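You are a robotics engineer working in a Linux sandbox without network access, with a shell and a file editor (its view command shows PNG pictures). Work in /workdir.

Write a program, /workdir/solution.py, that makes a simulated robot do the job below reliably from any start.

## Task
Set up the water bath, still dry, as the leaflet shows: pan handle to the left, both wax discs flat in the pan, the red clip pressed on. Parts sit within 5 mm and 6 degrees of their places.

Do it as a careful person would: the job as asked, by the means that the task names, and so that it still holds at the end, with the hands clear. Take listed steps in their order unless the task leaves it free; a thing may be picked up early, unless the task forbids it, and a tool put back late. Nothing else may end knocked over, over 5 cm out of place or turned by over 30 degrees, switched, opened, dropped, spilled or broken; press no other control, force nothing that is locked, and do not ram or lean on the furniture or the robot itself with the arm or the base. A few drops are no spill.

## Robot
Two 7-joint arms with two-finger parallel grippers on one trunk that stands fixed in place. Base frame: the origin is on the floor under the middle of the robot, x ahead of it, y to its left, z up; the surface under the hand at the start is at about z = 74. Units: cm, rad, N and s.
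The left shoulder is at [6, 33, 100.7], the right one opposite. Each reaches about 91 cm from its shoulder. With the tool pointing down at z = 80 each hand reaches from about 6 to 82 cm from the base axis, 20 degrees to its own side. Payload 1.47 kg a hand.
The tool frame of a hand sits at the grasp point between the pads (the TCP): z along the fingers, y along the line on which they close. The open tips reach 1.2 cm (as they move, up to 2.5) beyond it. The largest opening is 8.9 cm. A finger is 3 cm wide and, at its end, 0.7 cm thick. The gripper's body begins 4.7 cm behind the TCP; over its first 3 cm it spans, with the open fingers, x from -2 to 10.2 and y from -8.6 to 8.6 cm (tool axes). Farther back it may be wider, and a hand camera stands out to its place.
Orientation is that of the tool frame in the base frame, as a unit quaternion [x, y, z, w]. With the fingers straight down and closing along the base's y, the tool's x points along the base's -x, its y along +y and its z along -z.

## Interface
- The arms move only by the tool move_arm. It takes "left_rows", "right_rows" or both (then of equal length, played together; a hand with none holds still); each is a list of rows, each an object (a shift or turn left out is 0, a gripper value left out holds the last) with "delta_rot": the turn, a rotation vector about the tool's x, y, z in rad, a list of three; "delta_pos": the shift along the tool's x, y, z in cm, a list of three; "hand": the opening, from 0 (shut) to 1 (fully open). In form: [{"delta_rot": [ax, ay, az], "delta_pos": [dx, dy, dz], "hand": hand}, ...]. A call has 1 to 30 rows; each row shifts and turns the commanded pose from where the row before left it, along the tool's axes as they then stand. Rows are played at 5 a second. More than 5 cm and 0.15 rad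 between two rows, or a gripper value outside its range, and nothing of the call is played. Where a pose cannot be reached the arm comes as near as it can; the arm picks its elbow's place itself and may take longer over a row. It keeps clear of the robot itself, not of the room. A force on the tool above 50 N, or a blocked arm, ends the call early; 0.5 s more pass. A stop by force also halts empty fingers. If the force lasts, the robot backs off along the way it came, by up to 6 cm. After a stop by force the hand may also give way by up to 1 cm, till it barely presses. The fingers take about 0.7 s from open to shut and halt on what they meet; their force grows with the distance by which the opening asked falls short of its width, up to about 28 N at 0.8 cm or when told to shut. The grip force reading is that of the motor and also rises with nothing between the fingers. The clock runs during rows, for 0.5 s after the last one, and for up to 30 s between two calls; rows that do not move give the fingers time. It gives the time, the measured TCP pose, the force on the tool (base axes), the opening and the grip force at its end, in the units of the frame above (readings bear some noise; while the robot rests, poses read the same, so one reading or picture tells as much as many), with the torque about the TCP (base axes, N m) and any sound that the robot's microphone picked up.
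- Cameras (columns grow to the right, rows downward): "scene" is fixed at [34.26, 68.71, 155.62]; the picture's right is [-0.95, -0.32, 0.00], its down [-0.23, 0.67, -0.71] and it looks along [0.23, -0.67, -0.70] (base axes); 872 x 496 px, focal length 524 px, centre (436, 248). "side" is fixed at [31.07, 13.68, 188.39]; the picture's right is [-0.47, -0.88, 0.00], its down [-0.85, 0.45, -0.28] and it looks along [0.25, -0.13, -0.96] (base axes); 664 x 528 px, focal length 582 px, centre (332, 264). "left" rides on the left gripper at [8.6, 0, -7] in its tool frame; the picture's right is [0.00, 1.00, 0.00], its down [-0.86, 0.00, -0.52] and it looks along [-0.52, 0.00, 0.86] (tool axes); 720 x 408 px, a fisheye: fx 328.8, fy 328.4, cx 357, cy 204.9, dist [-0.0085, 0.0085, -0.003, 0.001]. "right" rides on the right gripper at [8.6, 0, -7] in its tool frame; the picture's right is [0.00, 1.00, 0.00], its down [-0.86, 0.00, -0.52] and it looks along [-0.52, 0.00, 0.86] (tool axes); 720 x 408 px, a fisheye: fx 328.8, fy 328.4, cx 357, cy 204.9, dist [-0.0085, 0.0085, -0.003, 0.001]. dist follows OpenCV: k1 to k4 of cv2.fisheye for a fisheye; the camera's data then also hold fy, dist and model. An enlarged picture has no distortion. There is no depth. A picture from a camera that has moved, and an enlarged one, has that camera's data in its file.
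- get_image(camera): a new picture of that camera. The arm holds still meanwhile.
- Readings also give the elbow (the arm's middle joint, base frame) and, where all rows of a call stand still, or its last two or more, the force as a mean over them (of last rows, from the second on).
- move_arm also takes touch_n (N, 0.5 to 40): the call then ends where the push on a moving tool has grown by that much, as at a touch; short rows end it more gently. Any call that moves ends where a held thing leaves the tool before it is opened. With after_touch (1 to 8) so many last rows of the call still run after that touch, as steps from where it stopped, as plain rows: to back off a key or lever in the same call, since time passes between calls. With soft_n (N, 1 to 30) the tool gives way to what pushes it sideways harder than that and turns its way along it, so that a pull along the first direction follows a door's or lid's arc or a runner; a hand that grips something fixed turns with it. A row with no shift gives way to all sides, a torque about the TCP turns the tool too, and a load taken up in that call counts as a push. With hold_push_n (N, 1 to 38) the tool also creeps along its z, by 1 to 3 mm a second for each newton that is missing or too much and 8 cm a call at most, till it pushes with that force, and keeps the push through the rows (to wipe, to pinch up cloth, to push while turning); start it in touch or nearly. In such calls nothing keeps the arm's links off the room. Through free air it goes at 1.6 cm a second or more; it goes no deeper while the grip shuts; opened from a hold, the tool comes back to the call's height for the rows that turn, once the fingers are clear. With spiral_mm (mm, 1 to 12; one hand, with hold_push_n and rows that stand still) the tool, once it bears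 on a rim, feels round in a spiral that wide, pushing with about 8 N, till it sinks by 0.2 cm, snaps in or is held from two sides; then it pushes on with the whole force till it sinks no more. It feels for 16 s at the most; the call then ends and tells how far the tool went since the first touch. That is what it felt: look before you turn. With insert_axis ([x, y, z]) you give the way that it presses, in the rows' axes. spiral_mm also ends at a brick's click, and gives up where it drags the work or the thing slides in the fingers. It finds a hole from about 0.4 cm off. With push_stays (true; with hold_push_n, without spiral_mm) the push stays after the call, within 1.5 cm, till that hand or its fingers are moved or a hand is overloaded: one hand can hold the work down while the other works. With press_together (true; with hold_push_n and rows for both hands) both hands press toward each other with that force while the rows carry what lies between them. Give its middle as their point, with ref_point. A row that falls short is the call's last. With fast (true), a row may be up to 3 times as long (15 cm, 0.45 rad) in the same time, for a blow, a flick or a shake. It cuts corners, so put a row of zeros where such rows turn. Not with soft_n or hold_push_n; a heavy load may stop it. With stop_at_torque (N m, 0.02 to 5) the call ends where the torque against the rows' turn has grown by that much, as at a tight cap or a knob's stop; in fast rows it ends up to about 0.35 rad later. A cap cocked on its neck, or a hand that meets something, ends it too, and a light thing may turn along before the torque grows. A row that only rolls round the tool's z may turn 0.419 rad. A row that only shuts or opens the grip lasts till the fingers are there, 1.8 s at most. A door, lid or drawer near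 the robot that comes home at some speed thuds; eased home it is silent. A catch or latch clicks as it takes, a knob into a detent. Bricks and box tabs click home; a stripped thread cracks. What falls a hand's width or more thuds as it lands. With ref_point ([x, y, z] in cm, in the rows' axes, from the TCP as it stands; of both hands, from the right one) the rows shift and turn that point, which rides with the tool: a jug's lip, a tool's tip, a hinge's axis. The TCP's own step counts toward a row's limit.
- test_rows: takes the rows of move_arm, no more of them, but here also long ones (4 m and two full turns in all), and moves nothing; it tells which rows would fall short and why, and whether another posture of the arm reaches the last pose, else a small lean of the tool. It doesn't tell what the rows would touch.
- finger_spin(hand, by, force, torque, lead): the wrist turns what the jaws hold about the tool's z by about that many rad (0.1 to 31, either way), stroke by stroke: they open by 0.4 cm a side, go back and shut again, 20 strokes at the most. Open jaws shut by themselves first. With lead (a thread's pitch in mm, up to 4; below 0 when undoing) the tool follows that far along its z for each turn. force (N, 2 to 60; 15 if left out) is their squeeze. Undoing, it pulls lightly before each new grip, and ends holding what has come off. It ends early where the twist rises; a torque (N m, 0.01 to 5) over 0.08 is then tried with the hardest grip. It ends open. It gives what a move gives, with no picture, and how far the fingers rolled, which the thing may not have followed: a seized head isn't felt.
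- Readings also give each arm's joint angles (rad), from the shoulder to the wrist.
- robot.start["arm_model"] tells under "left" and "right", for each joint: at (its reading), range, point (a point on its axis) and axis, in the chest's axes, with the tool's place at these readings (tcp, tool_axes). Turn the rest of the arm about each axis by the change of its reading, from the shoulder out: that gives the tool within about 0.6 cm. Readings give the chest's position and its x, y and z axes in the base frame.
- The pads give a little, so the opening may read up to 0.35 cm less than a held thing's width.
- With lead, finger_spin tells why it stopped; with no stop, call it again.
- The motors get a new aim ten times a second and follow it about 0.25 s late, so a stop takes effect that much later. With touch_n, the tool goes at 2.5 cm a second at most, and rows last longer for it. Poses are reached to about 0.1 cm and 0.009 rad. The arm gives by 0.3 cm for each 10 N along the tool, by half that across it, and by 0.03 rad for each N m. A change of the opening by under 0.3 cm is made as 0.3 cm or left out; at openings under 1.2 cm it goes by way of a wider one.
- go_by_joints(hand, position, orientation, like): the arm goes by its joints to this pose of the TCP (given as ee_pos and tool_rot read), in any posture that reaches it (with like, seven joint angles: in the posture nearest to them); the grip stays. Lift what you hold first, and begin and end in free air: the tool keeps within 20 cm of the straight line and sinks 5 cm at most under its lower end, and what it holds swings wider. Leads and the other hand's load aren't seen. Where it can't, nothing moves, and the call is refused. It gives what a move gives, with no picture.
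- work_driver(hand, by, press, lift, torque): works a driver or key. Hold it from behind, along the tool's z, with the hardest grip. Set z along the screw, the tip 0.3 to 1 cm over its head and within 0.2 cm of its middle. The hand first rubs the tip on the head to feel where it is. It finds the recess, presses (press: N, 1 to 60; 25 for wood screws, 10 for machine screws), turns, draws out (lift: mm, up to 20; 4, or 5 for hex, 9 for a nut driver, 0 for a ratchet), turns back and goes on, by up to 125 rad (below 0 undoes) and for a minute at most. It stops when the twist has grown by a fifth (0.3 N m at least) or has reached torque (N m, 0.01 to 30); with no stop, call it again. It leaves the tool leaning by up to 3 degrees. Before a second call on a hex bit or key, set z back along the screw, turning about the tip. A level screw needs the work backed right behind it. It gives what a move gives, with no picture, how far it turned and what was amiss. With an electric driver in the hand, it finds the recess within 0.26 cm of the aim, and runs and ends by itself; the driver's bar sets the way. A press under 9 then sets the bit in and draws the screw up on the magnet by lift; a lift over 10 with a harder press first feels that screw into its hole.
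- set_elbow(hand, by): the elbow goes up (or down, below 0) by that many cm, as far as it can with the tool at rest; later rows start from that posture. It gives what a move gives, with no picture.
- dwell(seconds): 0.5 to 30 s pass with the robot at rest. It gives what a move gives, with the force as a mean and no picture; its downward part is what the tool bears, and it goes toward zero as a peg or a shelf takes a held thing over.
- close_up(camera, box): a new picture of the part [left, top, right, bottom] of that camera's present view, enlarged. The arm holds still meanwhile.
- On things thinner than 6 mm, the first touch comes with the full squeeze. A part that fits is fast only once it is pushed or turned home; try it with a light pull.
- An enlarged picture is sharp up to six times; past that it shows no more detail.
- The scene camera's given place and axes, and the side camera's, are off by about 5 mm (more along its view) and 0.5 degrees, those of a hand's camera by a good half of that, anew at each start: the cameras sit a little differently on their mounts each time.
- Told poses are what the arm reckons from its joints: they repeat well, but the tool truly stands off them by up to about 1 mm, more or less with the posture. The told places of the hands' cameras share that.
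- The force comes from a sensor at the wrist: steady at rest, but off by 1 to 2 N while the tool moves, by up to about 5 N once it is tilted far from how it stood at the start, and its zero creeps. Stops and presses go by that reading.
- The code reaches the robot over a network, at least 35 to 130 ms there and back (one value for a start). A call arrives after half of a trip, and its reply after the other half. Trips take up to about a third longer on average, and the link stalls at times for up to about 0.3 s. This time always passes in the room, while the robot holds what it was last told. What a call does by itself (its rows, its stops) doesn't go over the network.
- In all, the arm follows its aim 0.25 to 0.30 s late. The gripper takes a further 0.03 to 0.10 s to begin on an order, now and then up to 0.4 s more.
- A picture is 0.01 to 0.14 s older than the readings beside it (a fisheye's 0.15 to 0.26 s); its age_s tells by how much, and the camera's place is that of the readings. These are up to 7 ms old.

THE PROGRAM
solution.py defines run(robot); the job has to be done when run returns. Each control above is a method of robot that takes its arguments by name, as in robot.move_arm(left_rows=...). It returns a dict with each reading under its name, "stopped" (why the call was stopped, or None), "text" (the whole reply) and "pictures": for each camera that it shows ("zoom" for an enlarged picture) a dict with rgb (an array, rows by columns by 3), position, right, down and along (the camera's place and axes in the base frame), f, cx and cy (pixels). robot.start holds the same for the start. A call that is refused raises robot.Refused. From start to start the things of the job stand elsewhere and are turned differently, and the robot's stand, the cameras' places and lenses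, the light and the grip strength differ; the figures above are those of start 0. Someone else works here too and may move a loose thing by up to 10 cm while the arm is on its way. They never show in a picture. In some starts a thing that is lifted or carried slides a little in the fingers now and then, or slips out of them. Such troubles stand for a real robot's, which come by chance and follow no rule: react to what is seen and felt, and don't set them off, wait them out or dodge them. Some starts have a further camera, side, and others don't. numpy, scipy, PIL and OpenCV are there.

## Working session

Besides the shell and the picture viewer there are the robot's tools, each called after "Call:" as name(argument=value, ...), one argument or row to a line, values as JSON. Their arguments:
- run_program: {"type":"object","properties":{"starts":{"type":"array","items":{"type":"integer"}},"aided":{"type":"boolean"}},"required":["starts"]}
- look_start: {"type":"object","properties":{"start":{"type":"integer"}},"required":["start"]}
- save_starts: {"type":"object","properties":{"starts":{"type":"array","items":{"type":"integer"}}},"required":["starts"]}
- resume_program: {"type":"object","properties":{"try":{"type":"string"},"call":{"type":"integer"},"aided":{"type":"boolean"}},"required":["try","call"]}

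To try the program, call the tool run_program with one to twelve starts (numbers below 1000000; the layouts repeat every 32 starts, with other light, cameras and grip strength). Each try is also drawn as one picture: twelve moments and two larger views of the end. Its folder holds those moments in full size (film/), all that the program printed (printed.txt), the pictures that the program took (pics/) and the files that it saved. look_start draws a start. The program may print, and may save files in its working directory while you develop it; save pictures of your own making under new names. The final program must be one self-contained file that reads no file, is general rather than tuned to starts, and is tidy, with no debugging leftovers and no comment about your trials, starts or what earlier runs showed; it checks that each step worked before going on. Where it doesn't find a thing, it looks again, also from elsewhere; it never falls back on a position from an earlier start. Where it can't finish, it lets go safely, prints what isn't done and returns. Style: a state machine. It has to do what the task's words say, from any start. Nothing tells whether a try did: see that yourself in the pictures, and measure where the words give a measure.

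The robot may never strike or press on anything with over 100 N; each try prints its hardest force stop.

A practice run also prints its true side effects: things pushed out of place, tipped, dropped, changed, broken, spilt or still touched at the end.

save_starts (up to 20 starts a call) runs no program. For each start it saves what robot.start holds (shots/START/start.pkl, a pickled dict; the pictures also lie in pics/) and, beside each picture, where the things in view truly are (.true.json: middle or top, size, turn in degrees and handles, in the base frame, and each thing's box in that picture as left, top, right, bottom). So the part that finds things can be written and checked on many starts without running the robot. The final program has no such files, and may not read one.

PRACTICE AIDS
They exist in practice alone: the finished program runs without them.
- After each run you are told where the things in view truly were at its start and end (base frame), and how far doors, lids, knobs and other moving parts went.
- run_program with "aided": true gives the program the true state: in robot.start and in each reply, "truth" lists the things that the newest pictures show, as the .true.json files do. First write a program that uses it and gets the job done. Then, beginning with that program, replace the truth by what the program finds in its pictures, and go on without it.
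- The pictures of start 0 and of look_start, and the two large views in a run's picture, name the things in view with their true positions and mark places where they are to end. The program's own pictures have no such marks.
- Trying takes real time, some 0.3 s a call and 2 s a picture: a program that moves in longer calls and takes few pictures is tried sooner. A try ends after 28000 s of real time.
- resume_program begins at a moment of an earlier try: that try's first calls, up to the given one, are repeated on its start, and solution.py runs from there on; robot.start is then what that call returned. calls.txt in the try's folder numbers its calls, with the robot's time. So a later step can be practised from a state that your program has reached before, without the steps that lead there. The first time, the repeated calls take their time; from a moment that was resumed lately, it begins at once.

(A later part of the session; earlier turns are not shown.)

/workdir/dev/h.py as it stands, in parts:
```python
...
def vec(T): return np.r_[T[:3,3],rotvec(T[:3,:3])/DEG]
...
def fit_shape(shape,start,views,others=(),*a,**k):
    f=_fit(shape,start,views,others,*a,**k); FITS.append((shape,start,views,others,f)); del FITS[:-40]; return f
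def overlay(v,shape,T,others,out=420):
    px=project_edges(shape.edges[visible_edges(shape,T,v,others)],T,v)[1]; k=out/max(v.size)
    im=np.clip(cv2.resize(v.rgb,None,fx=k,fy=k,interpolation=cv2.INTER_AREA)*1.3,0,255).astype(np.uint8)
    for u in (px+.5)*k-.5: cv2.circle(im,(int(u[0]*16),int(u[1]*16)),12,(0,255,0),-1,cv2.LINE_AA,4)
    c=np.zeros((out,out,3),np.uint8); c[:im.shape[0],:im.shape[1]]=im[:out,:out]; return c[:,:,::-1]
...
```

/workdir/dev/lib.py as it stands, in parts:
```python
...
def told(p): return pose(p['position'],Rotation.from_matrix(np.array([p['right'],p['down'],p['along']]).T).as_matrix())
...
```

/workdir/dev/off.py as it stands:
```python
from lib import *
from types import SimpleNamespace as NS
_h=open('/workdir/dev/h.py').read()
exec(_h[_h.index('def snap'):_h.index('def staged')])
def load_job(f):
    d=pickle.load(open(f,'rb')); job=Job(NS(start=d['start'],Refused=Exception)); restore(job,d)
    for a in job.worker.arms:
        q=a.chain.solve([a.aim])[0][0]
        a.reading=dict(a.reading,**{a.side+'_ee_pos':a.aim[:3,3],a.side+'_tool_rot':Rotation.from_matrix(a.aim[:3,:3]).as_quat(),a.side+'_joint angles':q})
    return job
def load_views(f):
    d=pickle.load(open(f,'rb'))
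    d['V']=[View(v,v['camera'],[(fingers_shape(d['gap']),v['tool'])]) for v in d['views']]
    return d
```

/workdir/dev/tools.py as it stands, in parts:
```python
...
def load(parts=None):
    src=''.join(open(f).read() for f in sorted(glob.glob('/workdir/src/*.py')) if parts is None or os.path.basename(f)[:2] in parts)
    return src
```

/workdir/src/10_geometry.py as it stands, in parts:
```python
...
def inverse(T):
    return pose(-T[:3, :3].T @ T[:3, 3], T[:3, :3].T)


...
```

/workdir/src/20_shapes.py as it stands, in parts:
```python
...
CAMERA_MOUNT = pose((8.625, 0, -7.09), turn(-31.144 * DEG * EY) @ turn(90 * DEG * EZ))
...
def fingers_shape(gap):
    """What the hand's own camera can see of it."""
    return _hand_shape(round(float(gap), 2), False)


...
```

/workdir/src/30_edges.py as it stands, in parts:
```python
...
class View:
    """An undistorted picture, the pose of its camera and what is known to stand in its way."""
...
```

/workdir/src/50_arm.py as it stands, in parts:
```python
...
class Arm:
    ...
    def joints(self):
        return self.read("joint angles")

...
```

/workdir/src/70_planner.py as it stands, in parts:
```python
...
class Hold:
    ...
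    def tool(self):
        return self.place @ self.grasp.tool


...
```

View /workdir/runs/042_start81/v045_insp_warme.jpg

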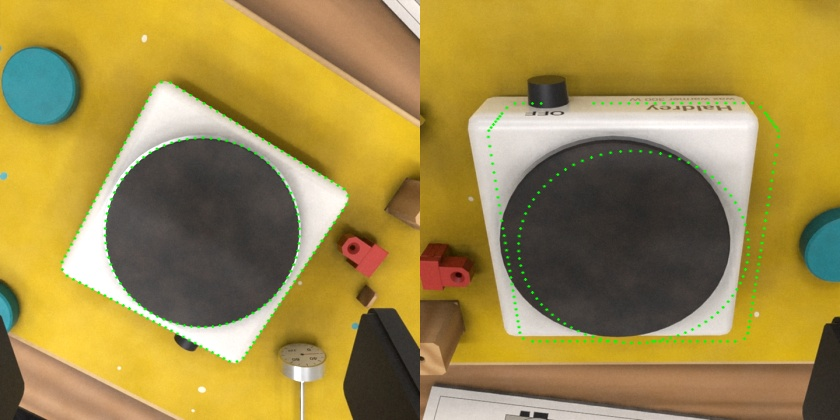

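```bash
cd /workdir && grep -h "inspect warmer" runs/0[34]*/dev.txt | awk '{print}' | cut -c1-140 | head -70; ls runs/042_start81/*.pkl | grep -v "/s[0-9]"; cat dev/h.py | head -150
```

```text
  #35 inspect warmer 0.7 [0.69 0.72] 403 d [-0.02  0.04  0.1  -0.   -0.    0.01] at [62.98 -6.99 75.3 ] tilt 0.0 hd -90.0
  #37 inspect warmer 0.76 [0.82 0.7 ] 399 d [ 0.09  0.09 -0.02  0.33 -0.86  0.12] at [63.09  7.92 75.31] tilt 0.9 hd -89.9
  #35 inspect warmer 0.59 [0.63 0.56] 404 d [-0.03  0.18 -0.1  -0.   -0.    0.19] at [62.96  3.16 75.38] tilt 0.0 hd -90.0
  #37 inspect warmer 0.67 [0.78 0.55] 398 d [ 0.04  0.06 -0.03  0.   -0.    0.07] at [63.04  7.89 75.33] tilt 0.0 hd -89.9
  #37 inspect warmer 0.77 [0.72 0.82] 396 d [-0.05  0.01 -0.07  0.   -0.    0.  ] at [67.95  7.95 75.27] tilt 0.0 hd -90.0
  #35 inspect warmer 0.62 [0.68 0.56] 404 d [-0.2   0.07  0.01  0.   -0.    0.29] at [62.91  3.12 75.4 ] tilt 0.0 hd -89.7
  #37 inspect warmer 0.77 [0.76 0.78] 402 d [ 0.07 -0.07 -0.09 -0.    0.   -0.08] at [67.95 12.98 75.26] tilt 0.0 hd -90.2
  #35 inspect warmer 0.7 [0.66 0.74] 403 d [-0.07  0.1  -0.07 -0.   -0.    0.09] at [63.08 -1.92 75.28] tilt 0.0 hd -90.0
  #35 inspect warmer 0.64 [0.7  0.59] 404 d [ 0.01 -0.01 -0.04  0.   -0.   -0.01] at [62.96  3.03 75.29] tilt 0.0 hd -90.1
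  #37 inspect warmer 0.72 [0.84 0.6 ] 404 d [-0.01  0.07 -0.11  0.   -0.   -0.  ] at [63.05  2.97 75.27] tilt 0.0 hd -90.0
  #37 inspect warmer 0.62 [0.73 0.52] 404 d [ 0.03 -0.03  0.01  0.   -0.   -0.19] at [63.04  2.94 75.35] tilt 0.0 hd -90.1
  #36 inspect warmer 0.71 [0.69 0.73] 397 d [-0.08  0.   -0.13  0.   -0.    0.27] at [62.96 -2.1  75.34] tilt 0.0 hd -90.0
  #35 inspect warmer 0.75 [0.71 0.8 ] 402 d [ 0.06  0.02 -0.1  -0.    0.   -0.2 ] at [68.07 -1.96 75.33] tilt 0.0 hd -90.0
  #37 inspect warmer 0.66 [0.77 0.56] 404 d [-0.04 -0.   -0.    0.   -0.    0.1 ] at [63.07  2.97 75.26] tilt 0.0 hd -89.9
  #36 inspect warmer 0.77 [0.75 0.78] 403 d [ 0.02 -0.01 -0.05  0.   -0.   -0.29] at [63.02 -6.99 75.26] tilt 0.0 hd -90.1
  #37 inspect warmer 0.59 [0.62 0.56] 404 d [-0.01  0.05  0.04  0.   -0.    0.29] at [63.01  3.09 75.44] tilt 0.0 hd -90.0
  #38 inspect warmer 0.72 [0.81 0.64] 399 d [ 0.03 -0.04 -0.04  0.   -0.   -0.02] at [63.02  8.03 75.26] tilt 0.0 hd -90.0
  #36 inspect warmer 0.74 [0.72 0.77] 400 d [ 0.03 -0.05  0.1   0.   -0.    0.  ] at [63.12 -7.13 75.3 ] tilt 0.0 hd -90.0
  #35 inspect warmer 0.75 [0.77 0.74] 403 d [ 0.    0.03 -0.09 -0.    0.    0.01] at [68.07 -1.87 75.23] tilt 0.0 hd -89.9
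  #37 inspect warmer 0.7 [0.65 0.75] 411 d [-0.01  0.04 -0.04 -0.    0.    0.02] at [63.   12.99 75.3 ] tilt 0.0 hd -90.0
  #37 inspect warmer 0.72 [0.84 0.6 ] 404 d [-0.1   0.   -0.12  0.   -0.    0.09] at [62.87  3.1  75.42] tilt 0.0 hd -90.0
  #35 inspect warmer 0.76 [0.71 0.81] 402 d [ 0.06  0.07 -0.09 -0.   -0.   -0.23] at [68.07 -1.94 75.32] tilt 0.0 hd -90.1
  #36 inspect warmer 0.77 [0.72 0.81] 402 d [ 0.02 -0.03 -0.03  0.    0.   -0.31] at [63.02 -7.01 75.28] tilt 0.0 hd -90.0
  #37 inspect warmer 0.56 [0.57 0.55] 404 d [-0.01  0.07  0.08  0.   -0.    0.18] at [63.01  3.11 75.47] tilt 0.0 hd -90.1
  #36 inspect warmer 0.74 [0.71 0.76] 400 d [ 0.02 -0.06  0.04  0.   -0.   -0.06] at [63.13 -7.12 75.29] tilt 0.0 hd -90.0
  #35 inspect warmer 0.76 [0.74 0.79] 403 d [-0.02  0.03 -0.1  -0.   -0.   -0.09] at [68.06 -1.89 75.24] tilt 0.0 hd -89.9
  #37 inspect warmer 0.62 [0.71 0.53] 403 d [-0.03 -0.01 -0.01  0.   -0.    0.07] at [62.94  2.95 75.29] tilt 0.0 hd -90.1
  #37 inspect warmer 0.59 [0.67 0.52] 403 d [-0.04 -0.   -0.03  0.   -0.   -0.14] at [62.94  3.04 75.36] tilt 0.0 hd -90.2
  #44 inspect warmer 0.69 [0.84 0.56] 404 d [ 0.04  0.08 -0.16  0.   -0.   -0.14] at [62.96  3.04 75.31] tilt 0.0 hd -89.9
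  #36 inspect warmer 0.72 [0.76 0.68] 401 d [ 0.03 -0.02 -0.24 -0.   -0.    0.15] at [62.97 -1.9  75.23] tilt 0.0 hd -89.8
  #36 inspect warmer 0.72 [0.76 0.69] 400 d [-0.01  0.02 -0.08 -0.   -0.    0.04] at [62.97 -7.04 75.24] tilt 0.0 hd -89.9
  #37 inspect warmer 0.68 [0.54 0.81] 419 d [-0.04  0.05  0.03 -0.   -0.   -0.01] at [62.94 12.95 75.3 ] tilt 0.0 hd -90.1
  #37 inspect warmer 0.61 [0.68 0.55] 404 d [-0.09  0.01 -0.1   0.   -0.    0.14] at [62.88  3.1  75.44] tilt 0.0 hd -90.0
  #37 inspect warmer 0.56 [0.55 0.56] 404 d [ 0.02 -0.08  0.07 -0.    0.   -0.1 ] at [63.04  3.1  75.4 ] tilt 0.0 hd -90.1
  #37 inspect warmer 0.6 [0.68 0.52] 404 d [ 0.02  0.02 -0.03  0.   -0.    0.01] at [62.9   2.96 75.39] tilt 0.0 hd -90.1
  #158 inspect warmer 0.64 [0.77 0.51] 404 d [ 0.03  0.02 -0.06  0.   -0.    0.09] at [62.92  2.96 75.34] tilt 0.0 hd -90.0
  #45 inspect warmer 0.54 [0.52 0.55] 397 d [-0.27 -0.03  0.13  0.   -0.   -0.32] at [63.01  7.99 75.32] tilt 0.0 hd -90.2
  #36 inspect warmer 0.77 [0.81 0.74] 402 d [-0.03 -0.   -0.11 -0.    0.   -0.  ] at [62.88 -7.1  75.23] tilt 0.0 hd -90.1
  #38 inspect warmer 0.74 [0.78 0.7 ] 397 d [ 0.06  0.03 -0.03  0.    0.    0.08] at [63.01  7.91 75.33] tilt 0.0 hd -90.0
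  #35 inspect warmer 0.74 [0.79 0.69] 411 d [-0.09  0.04  0.05  0.   -0.    0.18] at [67.88  8.04 75.33] tilt 0.0 hd -89.9
  #37 inspect warmer 0.66 [0.8  0.54] 404 d [ 0.04  0.06 -0.12  0.   -0.   -0.05] at [63.03  2.92 75.32] tilt 0.0 hd -90.0
  #44 inspect warmer 0.73 [0.69 0.77] 404 d [-0.01  0.05 -0.05 -0.   -0.    0.2 ] at [62.95  3.15 75.39] tilt 0.0 hd -89.9
  #38 inspect warmer 0.73 [0.76 0.71] 401 d [ 0.02  0.04 -0.07 -0.   -0.   -0.05] at [68.03 12.88 75.33] tilt 0.0 hd -90.1
  #36 inspect warmer 0.72 [0.69 0.75] 402 d [ 0.03 -0.04 -0.08  0.    0.   -0.18] at [63.08 -2.18 75.32] tilt 0.0 hd -90.1
  #37 inspect warmer 0.68 [0.6  0.76] 404 d [ 0.03  0.    0.01 -0.   -0.   -0.  ] at [63.1   3.05 75.36] tilt 0.0 hd -90.1
  #37 inspect warmer 0.73 [0.7  0.76] 404 d [-0.03  0.04 -0.06 -0.   -0.   -0.21] at [63.06  3.05 75.35] tilt 0.0 hd -90.2
  #43 inspect warmer 0.72 [0.7  0.73] 397 d [-0.09  0.1  -0.16 -0.   -0.    0.28] at [62.96 -1.99 75.28] tilt 0.0 hd -90.0
  #37 inspect warmer 0.66 [0.76 0.56] 404 d [ 0.01 -0.02  0.01  0.   -0.    0.2 ] at [63.1   3.05 75.26] tilt 0.0 hd -89.9
  #45 inspect warmer 0.47 [0.87 0.09] 399 d [0. 0. 0. 0. 0. 0.] at [63.29  8.36 76.2 ] tilt 0.5 hd -90.1

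# ---- development harness
import pickle,time as _t,os,traceback
np.set_printoptions(precision=2,suppress=True,linewidth=170)
OPT=__OPT__
_log=open('dev.txt','w'); _jl=open('joints.txt','w')
def D(*a): print(*a,file=_log,flush=True)
def vec(T): return np.r_[T[:3,3],rotvec(T[:3,:3])/DEG]
class Rec:
    def __init__(s,r): s._r=r; s.start=r.start; s.Refused=r.Refused; s.n=0; s.clock=0; s.truth=None; s.views=[]
    def __getattr__(s,n):
        f=getattr(s._r,n)
        def g(**k):
            r=f(**k); s.n+=1; s.clock=r.get('clock',s.clock)
            if r.get('truth'): s.truth=r['truth']
            if n in('move_arm','go_by_joints'):
                side='left' if 'left_rows' in k or k.get('hand')=='left' else 'right'; print(s.n,side,*r[side+'_ee_pos'],*r[side+'_tool_rot'],*r[side+'_joint angles'],*r[side+'_elbow'],r[side+'_finger_gap'],*r[side+'_contact_force'],file=_jl,flush=True)
            snd=[l for l in r['text'].split('\n') if l.startswith('heard')]
            if r.get('stopped') or snd:
                side='left' if 'left_rows' in k else 'right'
                D(f'   #{s.n} {n} stop:',(r.get('stopped') or '').replace('the force on the tool changed by as much as was asked; the commanded pose now lies on the row\'s line, as far along as the tool got','touch'),snd,np.array(r.get(side+'_contact_force',[])))
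            return r
        return g
_fit=fit_shape; FITS=[]
def fit_shape(shape,start,views,others=(),*a,**k):
    f=_fit(shape,start,views,others,*a,**k); FITS.append((shape,start,views,others,f)); del FITS[:-40]; return f
def overlay(v,shape,T,others,out=420):
    px=project_edges(shape.edges[visible_edges(shape,T,v,others)],T,v)[1]; k=out/max(v.size)
    im=np.clip(cv2.resize(v.rgb,None,fx=k,fy=k,interpolation=cv2.INTER_AREA)*1.3,0,255).astype(np.uint8)
    for u in (px+.5)*k-.5: cv2.circle(im,(int(u[0]*16),int(u[1]*16)),12,(0,255,0),-1,cv2.LINE_AA,4)
    c=np.zeros((out,out,3),np.uint8); c[:im.shape[0],:im.shape[1]]=im[:out,:out]; return c[:,:,::-1]
def traced(cls,name):
    f=getattr(cls,name)
    def g(self,*a,**k):
        global DEPTH
        if not DEPTH: FITS.clear()
        DEPTH+=1; part=a[0] if a and name!='measure_grip' else self.held; before=part.pose; grip=self.grip
        try: return f(self,*a,**k)
        finally:
            DEPTH-=1; mine=[x for x in FITS if x[0] is part.shape]; n=ROBOT.n
            if mine:
                sh,st,vs,oth,ft=min(mine,key=lambda x:separation(x[4].pose,part.pose)[0]) if part.pose is not before else max(mine,key=lambda x:x[4].score)
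                ch=vec(inverse(grip.tool)@self.grip.tool) if name=='measure_grip' else np.r_[part.pose[:3,3]-before[:3,3],rotvec(part.pose[:3,:3]@before[:3,:3].T)/DEG]
                D(f'  #{n} {name} {part.name}',round(float(ft.score),2),np.array(ft.scores),ft.count,'d',ch,'at',part.pose[:3,3],f'tilt {tilt(ft.pose)/DEG:.1f} hd {heading(part.pose)/DEG:.1f}')
                cv2.imwrite(f'v{n:03d}_{name[:4]}_{part.name[:5].strip()}.jpg',np.hstack([overlay(v,sh,ft.pose,oth) for v in vs]))
                if OPT.get('views'): pickle.dump(dict(part=part.name,start=st,pose=ft.pose,views=[dict(rgb=v.rgb,f=v.f,cx=v.centre[0]+.5,cy=v.centre[1]+.5,camera=v.camera,tool=v.covers[0][1]) for v in vs],gap=self.arm.gap,scene=snap(JOB)),open(f'v{n:03d}_{name[:4]}_{part.name[:5].strip()}.pkl','wb'))
    setattr(cls,name,g)
DEPTH=0
_mv=Arm.move
def move(a,targets,*x,**k):
    r=_mv(a,targets,*x,**k)
    if not r: print('   miss',a.tool[:3,3]-a.aim[:3,3],rotvec(a.tool[:3,:3]@a.aim[:3,:3].T)/DEG,file=_jl,flush=True)
    return r
Arm.move=move
for _n in('inspect','glance','measure_grip'): traced(Worker,_n)
_w=Worker.watch
def watch(self):
    FITS.clear(); part=self.held; b0=part.base.pose; p0=self.arm.tool@inverse(self.grip.tool)
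    try: return _w(self)
    finally:
        ims=[]
        for p,T0_ in((part,p0),(part.base,b0)):
            mine=[x for x in FITS if x[0] is p.shape]
            if mine and mine[0][2]:
                sh,st,vs,oth,ft=min(mine,key=lambda x:separation(x[4].pose,p.pose)[0])
                D(f'  #{ROBOT.n} watch {p.name}',round(float(ft.score),2),np.array(ft.scores),ft.count,'d',np.r_[ft.pose[:3,3]-T0_[:3,3],rotvec(ft.pose[:3,:3]@T0_[:3,:3].T)/DEG],f'spread {ft.spread:.3f}',[v.eye.round(0) for v in vs] if p is part else '')
                ims.append(np.hstack([overlay(v,sh,ft.pose,oth) for v in vs]))
        if ims:
            cv2.imwrite(f'v{ROBOT.n:03d}_watch_{part.name[:5].strip()}.jpg',np.vstack(ims))
            if OPT.get('views'): pickle.dump(dict(part=part.name,start=p0,base=b0,hand=self.arm.tool,hgap=self.arm.gap,views=[dict(rgb=v.rgb,f=v.f,cx=v.centre[0]+.5,cy=v.centre[1]+.5,camera=v.camera,tool=v.covers[0][1]) for v in vs],gap=FULL_GAP,scene=snap(JOB)),open(f'v{ROBOT.n:03d}_watch.pkl','wb'))
Worker.watch=watch
_fp=Worker.find_parts
def find_parts(self,views):
    before=snap(JOB); r=_fp(self,views)
    if not r: pickle.dump(dict(views=[dict(rgb=v.rgb,f=v.f,cx=v.centre[0]+.5,cy=v.centre[1]+.5,camera=v.camera,tool=v.covers[0][1]) for v in views],gap=FULL_GAP,scene=before,start=START),open(f'survey{ROBOT.n:03d}.pkl','wb'))
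    return r
Worker.find_parts=find_parts
def snap(job):
    w,sc=job.worker,job.scene; allp=[sc.warmer]+sc.parts
    ix=lambda p:None if p is None else allp.index(p)
    H=lambda h:h and (h.arm.side,h.grasp.tool,h.grasp.width,h.place,h.gap,h.standoff,h.cost)
    return dict(parts=[(p.pose,p.placed) for p in allp],leaf=sc.leaflet and (sc.leaflet[0] is LEAFLET,sc.leaflet[1]),part=ix(job.part),held=ix(w.held),grip=w.grip and (w.grip.tool,w.grip.width),
      arm=w.arm and w.arm.side,arms=[(a.aim,a.camera_error,a.calibrated) for a in w.arms],move=job.move and (H(job.move.pick),H(job.move.put)),put=H(job.put),to_seat=job.to_seat,snapped=job.snapped,foreseen=[ix(p) for p in job.foreseen])
def restore(job,d):
    w,sc=job.worker,job.scene; allp=[sc.warmer]+sc.parts; A={a.side:a for a in w.arms}
    P=lambda i:None if i is None else allp[i]
    H=lambda h:h and Hold(A[h[0]],Grasp(h[1],h[2]),*h[3:])
    for p,(T,pl) in zip(allp,d['parts']): p.pose,p.placed=T,pl
    sc.leaflet=d['leaf'] and (LEAFLET if d['leaf'][0] else LEAFLET_ROOM,d['leaf'][1]); job.part=P(d['part']); w.held=P(d['held']); w.grip=d['grip'] and Grasp(*d['grip'])
    w.arm=A.get(d['arm']); job.move=d['move'] and Move(*map(H,d['move'])); job.put=H(d['put']); job.to_seat=d['to_seat']; job.snapped=d.get('snapped',False); job.foreseen={P(i) for i in d['foreseen']}
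    for a,x in zip(w.arms,d['arms']): a.aim,a.camera_error,a.calibrated=x
def hdesc(h): return f"{h.arm.side[0]} w{h.grasp.width} g{h.gap:.1f} c{h.cost:.1f} sl{angle_between(h.tool[:3,2],-EZ)/DEG:.0f} at{h.tool[:3,3]} cam{np.arctan2(h.tool[1,0],h.tool[0,0])/DEG:.0f}"
def staged(state):
    f=getattr(Job,state.name.lower())
    def g(self):
        pickle.dump(dict(snap(self),state=state.name,start=START),open(f's{ROBOT.n:03d}_{state.name}.pkl','wb'))
        D(f'#{ROBOT.n} t{ROBOT.clock:.0f} w{_t.time()-T0:.0f} cpu{_t.process_time():.0f} {state.name} {self.part.name if self.part else ""}')
        if OPT.get('until')==(state.name,self.part and self.part.name): return State.END
        try: r=f(self)
        except Exception as e: D('  !!',repr(e),[(a.joints,a.aim[:3,3]) for a in self.worker.arms if a is self.worker.arm]); raise
        if state is State.PLAN and self.move: D('  plan',self.to_seat,round(self.move.cost,1),hdesc(self.move.pick),'->',hdesc(self.move.put))
        if state is State.SURVEY: D('  leaf',self.scene.leaflet[0] is LEAFLET,'cal',[(a.calibrated,vec(a.camera_error)) for a in self.worker.arms],[p.name for p in self.scene.parts if p.pose is None])
        if state is State.CHECK and r is not State.PLAN: D('  err',(inverse(self.scene.seat(self.part))@self.part.pose)[:3,3],np.array(self.part.errors(self.scene.seat(self.part)))/[1,DEG])
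        if state is State.FINISH: D('  * FINAL',*[f"{p.name[:3]}:{p.errors(self.scene.seat(p))[0]:.2f}/{p.errors(self.scene.seat(p))[1]/DEG:.1f}" if p.placed else p.name[:3]+':NO' for p in self.scene.parts])
        return r
    setattr(Job,state.name.lower(),g)
def run(robot):
    global ROBOT,JOB,START,T0
    T0=_t.time(); ROBOT=Rec(robot); state=State.START
    d=OPT.get('resume') and pickle.load(open(OPT['resume'],'rb'))
    START=d['start'] if d else dict({k:v for k,v in robot.start.items() if k not in('pictures','truth')},pictures={s:dict(robot.start['pictures'][s],rgb=np.zeros(robot.start['pictures'][s]['rgb'].shape[:2]+(0,))) for s in('left','right')})
    ROBOT.start=START; JOB=Job(ROBOT)
    if d:
        ROBOT.n=int(os.path.basename(OPT['resume'])[1:].split('_')[0]); restore(JOB,d); state=State[OPT.get('state',d['state'])]
        r=robot.start if 'left_ee_pos' in robot.start else ROBOT.dwell(seconds=.5)
        for a in JOB.worker.arms: a.reading=r
    globals().update(OPT.get('set',{}))
    for s in State:
        if s is not State.END: staged(s)
    if 'setup' in globals(): setup(JOB)
    try: (experiment(JOB) if 'experiment' in globals() else JOB.run(state))
    except Exception: D(traceback.format_exc()); print(traceback.format_exc()[-600:])
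    D(f'end #{ROBOT.n} t{ROBOT.clock:.0f} w{_t.time()-T0:.0f}')
```

```bash
cd /workdir && cat src/50_arm.py; head -50 runs/042_start81/calls.txt | cut -c1-150; ls runs/042_start81/pics | head -40 | tr '\n' ' '; cat runs/042_start81/pics/011_zoom.json; cat dev/lib.py
```

```text
# ---------------------------------------------------------------------------------------------
# Arms
# ---------------------------------------------------------------------------------------------

class Trouble(Exception):
    """A step did not go as planned."""


def tool_down(yaw, lean=0.0):
    """Fingers down and the camera on the side `yaw`, then leant so that they point that way."""
    return turn(yaw * EZ) @ turn(-lean * EY) @ np.diag([1.0, -1, -1])


def camera_over(eye, R):
    """The tool pose with the axes R whose camera is at a point."""
    return pose(eye - R @ CAMERA_MOUNT[:3, 3], R)


class Chain:
    """An arm's joints, to tell beforehand what it can reach.  All works on stacks of poses."""

    SPARE, LEAST_ELBOW_BEND, MOST_FOREARM_ROLL, LEAST_WRIST_BEND = 0.22, 0.78, 2.0, 0.25

    def __init__(self, model, chest, tool):
        self.rest, self.tool = np.array(model["at"]), tool
        self.points = apply(chest, model["point"])
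        self.axes = unit(model["axis"]) @ chest[:3, :3].T
        self.low, self.high = np.transpose(np.add(model["range"], [self.SPARE, -self.SPARE]))
        self.low[3:6] = self.LEAST_ELBOW_BEND, -self.MOST_FOREARM_ROLL, self.LEAST_WRIST_BEND
        self.high[4] = self.MOST_FOREARM_ROLL

    def forward(self, joints):
        """Tool poses, and the joints' axes and points."""
        R, p = np.tile(np.eye(3), (len(joints), 1, 1)), np.zeros((len(joints), 3))
        axes, points = [], []
        for axis, point, angle in zip(self.axes, self.points, (joints - self.rest).T):
            axes.append(R @ axis)
            points.append(R @ point + p)
            R = R @ turn(np.outer(angle, axis))
            p = points[-1] - R @ point
        moved = np.tile(np.eye(4), (len(joints), 1, 1))
        moved[:, :3, :3], moved[:, :3, 3] = R, p
        return moved @ self.tool, np.stack(axes, axis=1), np.stack(points, axis=1)

    def solve(self, targets, seed=None, slack=0.2):
        """Joint angles for tool poses, and which of the poses are in easy reach."""
        targets = np.asarray(targets)
        joints = self._guess(targets) if seed is None else np.array(seed, float)
        for _ in range(18):
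            tools, axes, points = self.forward(joints)
            twist = rotvec(targets[:, :3, :3] @ tools[:, :3, :3].transpose(0, 2, 1))
            miss = np.hstack([targets[:, :3, 3] - tools[:, :3, 3], 25 * twist])
            rates = np.concatenate([np.cross(axes, tools[:, None, :3, 3] - points), 25 * axes], 2)
            ease = -joints * [0, 0, 0.3, 0, 0.05, 0, 0]
            rest = miss - np.einsum("nj,njk->nk", ease, rates)
            pull = np.linalg.solve(rates.transpose(0, 2, 1) @ rates + np.eye(6), rest[..., None])
            step = ease + (rates @ pull)[..., 0]
            joints += step / np.maximum(1, np.abs(step).max(axis=1, keepdims=True) / 0.5)
            joints[:, :6] = np.clip(joints[:, :6], self.low[:6], self.high[:6])
        if seed is None:
            joints[:, 6] = wrap(joints[:, 6])
        return joints, (np.linalg.norm(miss, axis=1) < slack) & (np.abs(joints[:, 6]) < self.high[6] + slack / 10)

    def _guess(self, targets):
        wrist = targets[:, :3, 3] - 25 * targets[:, :3, 2] - self.points[0]
        joints = np.tile([0, 0.2, 0, 1.8, 0, 1.2, 0], (len(targets), 1)).astype(float)
        joints[:, 0] = np.arctan2(wrist[:, 1], wrist[:, 0]) * self.axes[0, 2]
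        tools, axes, _ = self.forward(joints)
        twist = rotvec(targets[:, :3, :3] @ tools[:, :3, :3].transpose(0, 2, 1))
        joints[:, 6] = np.sum(twist * axes[:, 6], axis=1)
        return joints

    def strain(self, joints):
        """A cost for postures near the limits of reach, or with the upper arm leaning back."""
        excess = [0.05 - joints[:, 1], 1.15 - joints[:, 3], np.abs(joints[:, 4]) - 0.9,
                  0.6 - joints[:, 5], np.abs(joints[:, 6]) - 2.3]
        return np.array([2, 3, 0.5, 2, 2]) @ np.maximum(excess, 0)


class Arm:
    """One arm with its readings and its camera."""

    def __init__(self, robot, side):
        self.robot, self.side, self.reading = robot, side, robot.start
        chest = pose(robot.start["chest position"], np.transpose(robot.start["chest axes"]))
        self.chain = Chain(robot.start["arm_model"][side], chest, self.tool)
        self.outward = np.sign(self.chain.points[0, 1])
        self.aim = self.seen_tool = self.tool
        self.lens = robot.start["pictures"][side]
        self.camera_error, self.calibrated = np.eye(4), False
        self.heard = ""
        self.parking = pose((56, 50 * self.outward, 111), tool_down(0))

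    def read(self, name):
        return np.array(self.reading[f"{self.side}_{name}"], float)

    @property
    def tool(self):
        return pose(self.read("ee_pos"), Rotation.from_quat(self.read("tool_rot")).as_matrix())

    @property
    def gap(self):
        return float(self.read("finger_gap"))

    @property
    def joints(self):
        return self.read("joint angles")

    @property
    def push(self):
        """The force with which the tool bears down."""
        return self.read("contact_force")[2]

    def rows_to(self, targets, step, turn_step):
        """Rows that lead the commanded pose through the targets, with the pose after each."""
        rows, poses, last = [], [], self.aim
        for target in targets:
            distance, angle = separation(last, target)
            count, first = int(max(distance / step, angle / turn_step)) + 1, last
            for k in range(1, count + 1):
                poses.append(blend(first, target, k / count))
                change, last = inverse(last) @ poses[-1], poses[-1]
                rows.append({"delta_pos": change[:3, 3].tolist(),
                             "delta_rot": rotvec(change[:3, :3]).tolist()})
        return rows, poses

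    def play(self, rows, **options):
        self.reading = self.robot.move_arm(**{self.side + "_rows": rows}, **options)
        self.heard += str(self.reading.get("heard") or "")
        return self.reading["stopped"]

    def move(self, targets, step=3.5, turn_step=0.13, gap=None, **options):
        """Go through the target poses; the fingers narrow to `gap` first, or widen to it last.
        Returns why the arm stopped early, or None."""
        rows, poses = self.rows_to(targets, step, turn_step)
        if gap is not None:
            rows[0 if gap < self.gap else -1]["hand"] = float(np.clip(gap / FULL_GAP, 0, 1))
        for first in range(0, len(rows), 30):
            stopped = self.play(rows[first:first + 30], **options)
            self.aim = self.tool if stopped else poses[first:first + 30][-1]
            if stopped:
                return stopped
        return None

    def follow(self, path, **options):
        """Go through poses in free air, and make sure of having arrived."""
        stopped = self.move(path, **options)
        if stopped:
            raise Trouble(f"the {self.side} arm {stopped}")
        miss = separation(self.tool, path[-1])[0]
        if miss > 0.25:
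            self.aim = self.tool
        if miss > 1.0:
            raise Trouble(f"the {self.side} arm fell short")

    def set_gap(self, gap):
        self.play([{"hand": float(np.clip(gap / FULL_GAP, 0, 1))}])

    def squeeze(self, width):
        """Shut the fingers firmly on a thing of some width.  Returns whether anything holds them apart."""
        asked = max(width - 1.0, 0.0)
        self.set_gap(asked)
        return self.gap - asked > min(0.3, width / 2)

    def rest(self, seconds=0.5):
        """Stand still, and go on from where the tool has truly come to."""
        self.reading = self.robot.dwell(seconds=seconds)
        self.aim = self.tool

    @property
    def swivel(self):
        """How far the elbow has wandered from standing upright."""
        return abs(self.joints[2])

    def raise_elbow(self):
        self.reading = self.robot.set_elbow(hand=self.side, by=15)
        self.aim = self.tool

    def go_by_joints(self, target):
        joints = self.chain.solve([target])[0][0]
        self.reading = self.robot.go_by_joints(
            hand=self.side, position=target[:3, 3].tolist(),
            orientation=Rotation.from_matrix(target[:3, :3]).as_quat().tolist(),
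            like=joints.tolist())
        self.aim = target

    def look(self, points=None):
        """A close-up of some points of the base frame, or of the middle of the camera's view."""
        self.rest()
        size = np.array(self.lens["rgb"].shape[1::-1])
        middle, half = size / 2, size[1] / 2
        if points is not None:
            local = apply(inverse(self.tool @ CAMERA_MOUNT), points)
            spread = self.lens["f"] * angle_between(local, EZ)[:, None] * unit(local[:, :2])
            pixels = np.clip(spread + [self.lens["cx"], self.lens["cy"]], 0, size)
            half = np.clip(np.ptp(pixels, axis=0).max() / 2 + 10, 40, half)
            middle = np.clip((pixels.min(axis=0) + pixels.max(axis=0)) / 2, half, size - half)
        corners = np.concatenate([middle - half, middle + half])
        picture = self.robot.close_up(camera=self.side, box=[int(c) for c in corners])["pictures"]["zoom"]
        axes = np.transpose([picture[name] for name in ("right", "down", "along")])
        told = pose(picture["position"], Rotation.from_matrix(axes).as_matrix())
        self.seen_tool = told @ inverse(CAMERA_MOUNT)
        return View(picture, told @ self.camera_error, [(fingers_shape(self.gap), self.seen_tool)])

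    def calibrate(self):
        """Find how the camera truly sits on its mount from where it sees the fingers."""
        errors = []
        for gap in (6.5, 3.0):
            self.set_gap(gap)
            view = self.look(apply(self.tool, box_corners(both(1.6), both(gap / 2 + 1.6), (-2.5, finger_reach(gap)))))
            fingers, tool = view.covers.pop()
            fit = fit_shape(fingers, tool, [view], blur=(0.3, 0.2, 0.1, 0.05, 0.03, 0.02, 0.015),
                            hold=np.diag([10, 10, 10, 4e4, 4e4, 4e4]))
            if fit.score > 0.5:
                errors.append(inverse(view.camera) @ tool @ inverse(fit.pose) @ view.camera)
        self.calibrated = len(errors) == 2 and separation(*errors)[0] < 0.12
        if errors:
            self.camera_error = self.camera_error @ blend(errors[0], errors[-1], 0.5)

1 3.5 s go_by_joints
2 6.7 s go_by_joints
3 8.1 s move_arm
4 9.1 s move_arm
5 10.2 s dwell
6 10.3 s close_up
7 11.6 s move_arm
8 12.7 s dwell
9 12.7 s close_up
10 14.0 s move_arm
11 15.1 s dwell
12 15.2 s close_up
13 17.9 s move_arm
14 18.9 s dwell
15 19.0 s close_up
16 22.4 s move_arm
17 24.0 s move_arm
18 25.0 s move_arm
19 26.1 s dwell
20 26.1 s close_up
21 27.2 s move_arm
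22 28.3 s dwell
23 28.4 s close_up
24 29.6 s move_arm
25 30.7 s dwell
26 30.8 s close_up
27 33.3 s move_arm
28 34.5 s move_arm
29 35.6 s dwell
30 35.6 s close_up
31 36.7 s move_arm
32 37.8 s dwell
33 37.9 s close_up
34 39.2 s move_arm
35 40.3 s dwell
36 40.3 s close_up
37 63.0 s move_arm
38 64.2 s set_elbow
39 65.2 s dwell
40 65.3 s close_up
41 72.1 s move_arm
42 74.7 s move_arm
43 76.0 s set_elbow
44 77.0 s dwell
45 77.1 s close_up
46 79.2 s move_arm
47 85.9 s move_arm
48 87.7 s move_arm
49 88.7 s move_arm
50 89.8 s dwell
000_left.json 000_left.png 000_right.json 000_right.png 000_scene.json 000_scene.png 000_side.json 000_side.png 007_zoom.json 007_zoom.png 011_zoom.json 011_zoom.png 014_zoom.json 014_zoom.png 018_zoom.json 018_zoom.png 024_zoom.json 024_zoom.png 027_zoom.json 027_zoom.png 031_zoom.json 031_zoom.png 036_zoom.json 036_zoom.png 039_zoom.json 039_zoom.png 042_zoom.json 042_zoom.png 047_zoom.json 047_zoom.png 053_zoom.json 053_zoom.png 061_zoom.json 061_zoom.png 065_zoom.json 065_zoom.png 068_zoom.json 068_zoom.png 073_zoom.json 073_zoom.png {"position": [66.43, 40.01, 124.81], "right": [0.0006, -1.0, -0.0026], "down": [-0.9866, -0.001, 0.1636], "along": [-0.1636, 0.0024, -0.9866], "f": 738.2, "cx": 363.0, "cy": 147.6, "age_s": 0.237}import sys; sys.path.insert(0,'/workdir/dev')
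from tools import *
from mont import mont
import time,json
exec(load())
np.set_printoptions(precision=3,suppress=True,linewidth=170)
def told(p): return pose(p['position'],Rotation.from_matrix(np.array([p['right'],p['down'],p['along']]).T).as_matrix())
def mkview(e,err=None):
    T=told(e['pic']); return View(e['pic'],T@(np.eye(4) if err is None else err[e['cam']]),[(fingers_shape(e['state'][e['cam']+'_finger_gap']),T@inverse(CAMERA_MOUNT))])
def overlay(v,items,others=(),crop=True,out=600,pad=30):
    px=[]
    for sh,T in items:
        i=visible_edges(sh,T,v,others); px.append(project_edges(sh.edges[i],T,v)[1])
    px=np.vstack(px)
    lo,hi=(px.min(0)-pad,px.max(0)+pad) if crop and len(px) else (np.zeros(2),v.size)
    k=out/max(hi-lo); M=np.array([[k,0,-k*lo[0]],[0,k,-k*lo[1]]])
    im=cv2.warpAffine(v.rgb,M,(out,out),flags=cv2.INTER_CUBIC); im=np.clip(im*1.3,0,255).astype(np.uint8)
    for u in (px-lo)*k: cv2.circle(im,(int(u[0]*16),int(u[1]*16)),16,(0,255,0),-1,cv2.LINE_AA,4)
    return im
def vec(T): return np.r_[T[:3,3],rotvec(T[:3,:3])/DEG]
def calib(e):
    v=mkview(e); sh,T=v.covers.pop(); 
    f=fit_shape(sh,T,[v],blur=(.3,.2,.1,.05,.03,.02,.015),hold=np.diag([10,10,10,4e4,4e4,4e4]))
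    return inverse(v.camera)@T@inverse(f.pose)@v.camera,f
def survey(k,run='008'):
    log=pickle.load(open(f'/workdir/runs/{run}_start{k}/log.pkl','rb'))
    err={e['cam']:calib(e)[0] for e in log if e['tag']=='fingers'}
    truth={(t['name'],tuple(t['centre'])):t for e in log for t in e['truth'] or []}
    tr={}
    for (n,c),t in truth.items():
        if not any(np.linalg.norm(np.subtract(c,u['centre']))<1 for u in tr.get(n,[])): tr.setdefault(n,[]).append(t)
    return [mkview(e,err) for e in log if e['tag']=='survey'],[mkview(e,err) for e in log if e['tag']=='leaflet'],tr
```

```bash
cd /workdir && cat >> dev/off.py <<'EOF'
def pic_views(run,names,job,gap=8.88):
    out=[]
    for n in names:
        j=json.load(open(f'{run}/pics/{n:03d}_zoom.json')); j['rgb']=cv2.imread(f'{run}/pics/{n:03d}_zoom.png')[:,:,::-1].copy()
        T=told(j); tool=T@inverse(CAMERA_MOUNT)
        arm=job.worker.arms[0 if j.get('side',None)=='left' or (j.get('side') is None and n in LEFTS) else 1]
        out.append(View(j,T@arm.camera_error,[(fingers_shape(gap),tool)]))
    return out
LEFTS=set()
EOF
for f in 007 011 014 018 024 027 031 036 039 042 047 053; do echo $f $(cat runs/042_start81/pics/${f}_zoom.json); done | cut -c1-220
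```

```text
007 {"position": [66.43, 40.0, 124.8], "right": [0.0006, -1.0, -0.0025], "down": [-0.9866, -0.001, 0.1635], "along": [-0.1636, 0.0024, -0.9866], "f": 472.9, "cx": 361.1, "cy": 322.6, "age_s": 0.242}
011 {"position": [66.43, 40.01, 124.81], "right": [0.0006, -1.0, -0.0026], "down": [-0.9866, -0.001, 0.1636], "along": [-0.1636, 0.0024, -0.9866], "f": 738.2, "cx": 363.0, "cy": 147.6, "age_s": 0.237}
014 {"position": [66.43, 40.0, 124.81], "right": [0.0005, -1.0, -0.0025], "down": [-0.9866, -0.0009, 0.1635], "along": [-0.1636, 0.0024, -0.9866], "f": 418.0, "cx": 352.5, "cy": 362.0, "age_s": 0.222}
018 {"position": [66.26, 13.04, 124.85], "right": [-0.0031, -1.0, 0.0034], "down": [-0.988, 0.0036, 0.1549], "along": [-0.1549, -0.0028, -0.988], "f": 418.0, "cx": 352.5, "cy": 362.0, "age_s": 0.247}
024 {"position": [66.39, -39.92, 124.81], "right": [-0.0021, -1.0, 0.0006], "down": [-0.9876, 0.0021, 0.1573], "along": [-0.1573, -0.0002, -0.9876], "f": 472.9, "cx": 361.1, "cy": 322.6, "age_s": 0.187}
027 {"position": [66.39, -39.92, 124.81], "right": [-0.0021, -1.0, 0.0006], "down": [-0.9876, 0.0021, 0.1573], "along": [-0.1573, -0.0002, -0.9876], "f": 734.8, "cx": 361.4, "cy": 148.6, "age_s": 0.194}
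031 {"position": [66.39, -39.92, 124.8], "right": [-0.0021, -1.0, 0.0006], "down": [-0.9876, 0.0021, 0.1574], "along": [-0.1574, -0.0002, -0.9876], "f": 418.0, "cx": 352.5, "cy": 362.0, "age_s": 0.202}
036 {"position": [66.38, -12.99, 124.74], "right": [-0.0025, -1.0, -0.0018], "down": [-0.9868, 0.0021, 0.1617], "along": [-0.1617, 0.0022, -0.9868], "f": 472.9, "cx": 361.1, "cy": 322.6, "age_s": 0.175}
039 {"position": [66.38, -12.99, 124.74], "right": [-0.0025, -1.0, -0.0018], "down": [-0.9868, 0.0021, 0.1617], "along": [-0.1617, 0.0022, -0.9868], "f": 734.8, "cx": 361.4, "cy": 148.6, "age_s": 0.192}
042 {"position": [66.38, -12.99, 124.74], "right": [-0.0025, -1.0, -0.0018], "down": [-0.9868, 0.0021, 0.1617], "along": [-0.1617, 0.0022, -0.9868], "f": 418.0, "cx": 352.5, "cy": 362.0, "age_s": 0.177}
047 {"position": [68.44, 11.79, 107.66], "right": [0.5026, -0.8645, 0.0034], "down": [-0.8423, -0.4888, 0.2271], "along": [-0.1947, -0.117, -0.9738], "f": 693.2, "cx": 345.5, "cy": 402.5, "age_s": 0.198}
053 {"position": [47.56, 8.47, 104.31], "right": [0.0053, 1.0, 0.0008], "down": [0.8585, -0.005, 0.5128], "along": [0.5128, -0.0021, -0.8585], "f": 835.4, "cx": 363.0, "cy": 391.2, "age_s": 0.187}
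```

```bash
cd /workdir && python3 -c "
import cv2,numpy as np
ims=[cv2.imread(f'runs/042_start81/pics/{n:03d}_zoom.png') for n in (7,11,24,27,36,39)]
print([i.shape for i in ims])
ims=[cv2.resize(i,(480,480)) for i in ims]
cv2.imwrite('tmp/a.jpg',np.vstack([np.hstack(ims[0::2]),np.hstack(ims[1::2])]))"; grep -h "cal \[" runs/04*/dev.txt | grep False | cut -c1-200
```

```text
[(720, 720, 3), (720, 720, 3), (720, 720, 3), (720, 720, 3), (720, 720, 3), (720, 720, 3)]
  leaf True cal [(np.True_, array([-0.17,  0.05,  0.41,  0.17, -0.05,  0.2 ])), (False, array([0., 0., 0., 0., 0., 0.]))] []
```

View /workdir/tmp/a.jpg

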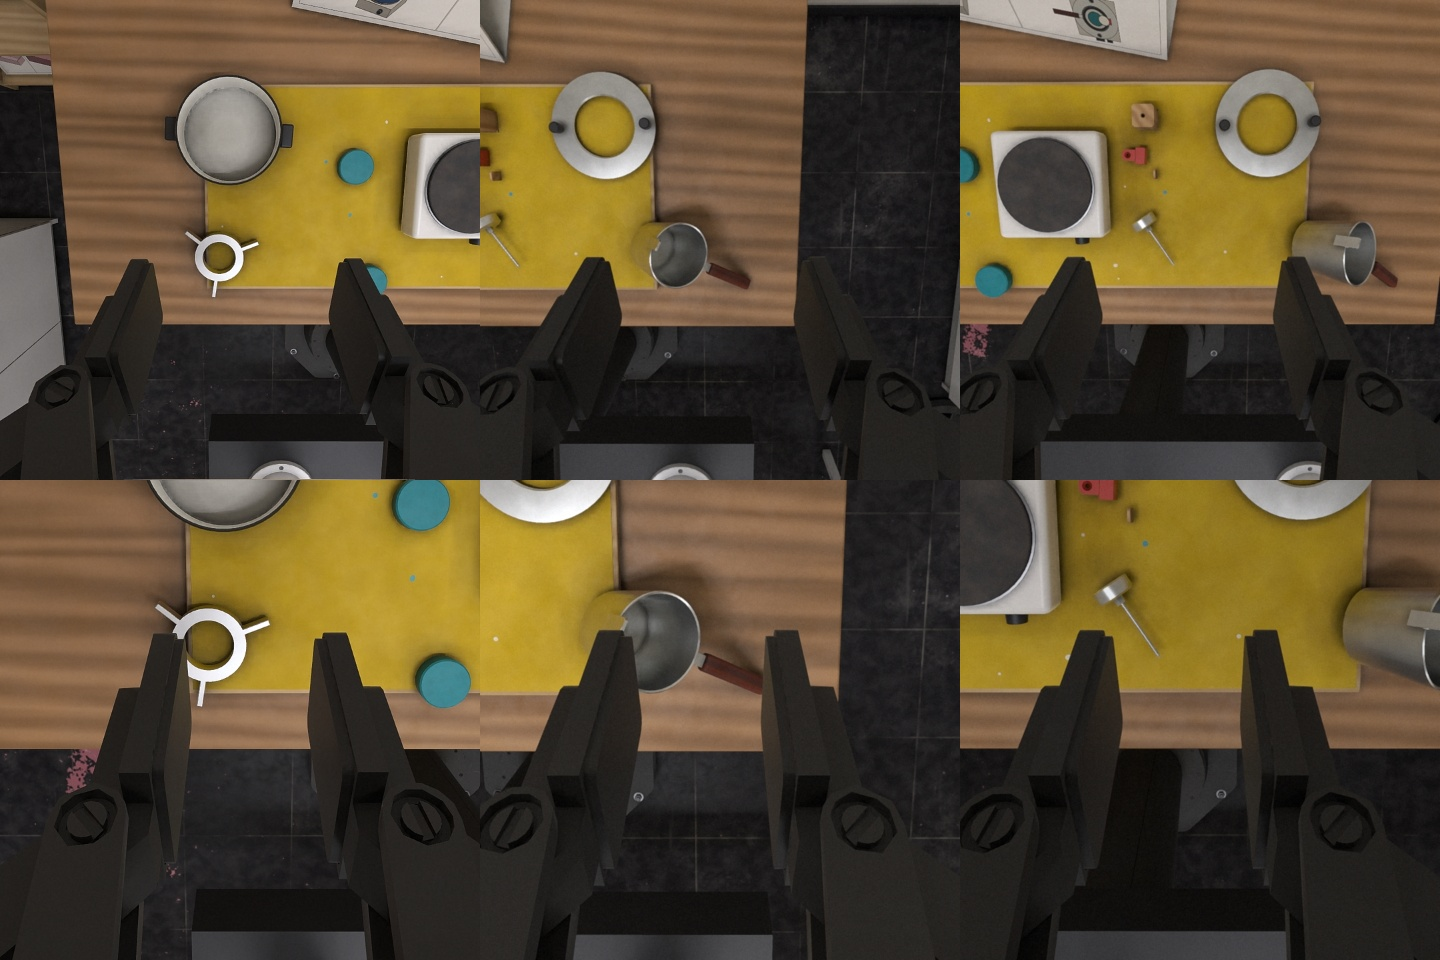

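```bash
cd /workdir && cat > tmp/cal1.py <<'EOF'
import sys,glob,os; sys.path.insert(0,'dev')
from off import *
def cal(run,n,gap):
    j=json.load(open(f'{run}/pics/{n:03d}_zoom.json')); j['rgb']=cv2.imread(f'{run}/pics/{n:03d}_zoom.png')[:,:,::-1].copy()
    T=told(j); tool=T@inverse(CAMERA_MOUNT); v=View(j,T,[])
    f=fit_shape(fingers_shape(gap),tool,[v],blur=(0.3, 0.2, 0.1, 0.05, 0.03, 0.02, 0.015),hold=np.diag([10, 10, 10, 4e4, 4e4, 4e4]))
    return f,inverse(v.camera)@tool@inverse(f.pose)@v.camera,v
if __name__=='__main__':
    r='runs/042_start81'
    print([l for l in open(r+'/joints.txt') if not l.startswith(' ')][:12])
    ims=[]
    for n,g in((7,6.5),(11,3),(24,6.5),(27,3),(36,6.5),(39,3)):
        f,E,v=cal(r,n,g); print(n,round(f.score,2),vec(E)); ims.append(overlay(v,[(fingers_shape(g),f.pose)],crop=False,out=480))
    cv2.imwrite('tmp/a.jpg',np.vstack([np.hstack(ims[0::2]),np.hstack(ims[1::2])])[:,:,::-1])
EOF
python3 tmp/cal1.py | cut -c1-900
```

```text
['1 left 56.03 49.99 111.02 1.0 -0.001 -0.002 -0.002 -0.311 0.201 -0.017 1.382 0.0 1.562 -0.33 16.4 36.41 128.39 8.88 0.1 0.4 0.2\n', '2 right 56.0 -50.03 110.99 1.0 0.002 0.0 -0.002 -0.274 0.199 -0.066 1.386 0.016 1.56 -0.34 16.4 -36.31 128.4 8.88 -0.3 0.1 -0.1\n', '3 left 60.98 40.05 114.99 0.982 0.001 0.188 -0.001 -0.209 -0.023 0.061 1.672 0.058 1.119 -0.161 10.5 33.61 130.11 8.88 0.2 0.9 -0.4\n', '4 left 60.98 39.98 115.04 0.982 0.001 0.188 -0.001 -0.209 -0.024 0.063 1.672 0.059 1.119 -0.161 10.5 33.61 130.11 6.47 0.2 0.4 0.0\n', '7 left 60.98 39.99 115.03 0.982 0.001 0.188 -0.001 -0.209 -0.024 0.063 1.672 0.059 1.119 -0.161 10.5 33.61 130.11 3.0 0.1 0.3 0.0\n', '10 left 60.99 39.98 115.03 0.982 0.001 0.188 -0.001 -0.209 -0.024 0.063 1.672 0.059 1.119 -0.161 10.5 33.61 130.11 8.85 0.1 0.3 0.0\n',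 '13 left 60.93 12.92 115.04 0.981 -0.001 0.192 0.002 0.089 0.103 0.339 1.525 -0.202 1.16
7 0.72 [-0.169  0.046  0.388  0.154 -0.056  0.226]
11 0.81 [-0.171  0.055  0.393  0.195 -0.056  0.179]
24 0.36 [ 0.284 -0.141  0.224 -0.214 -0.168  0.262]
27 0.35 [ 0.299 -0.127 -0.354  0.014  0.003  0.369]
36 0.39 [ 0.348 -0.013  0.147  0.118 -0.198  0.574]
39 0.76 [ 0.519  0.112  0.726 -0.032 -0.054  0.082]
```

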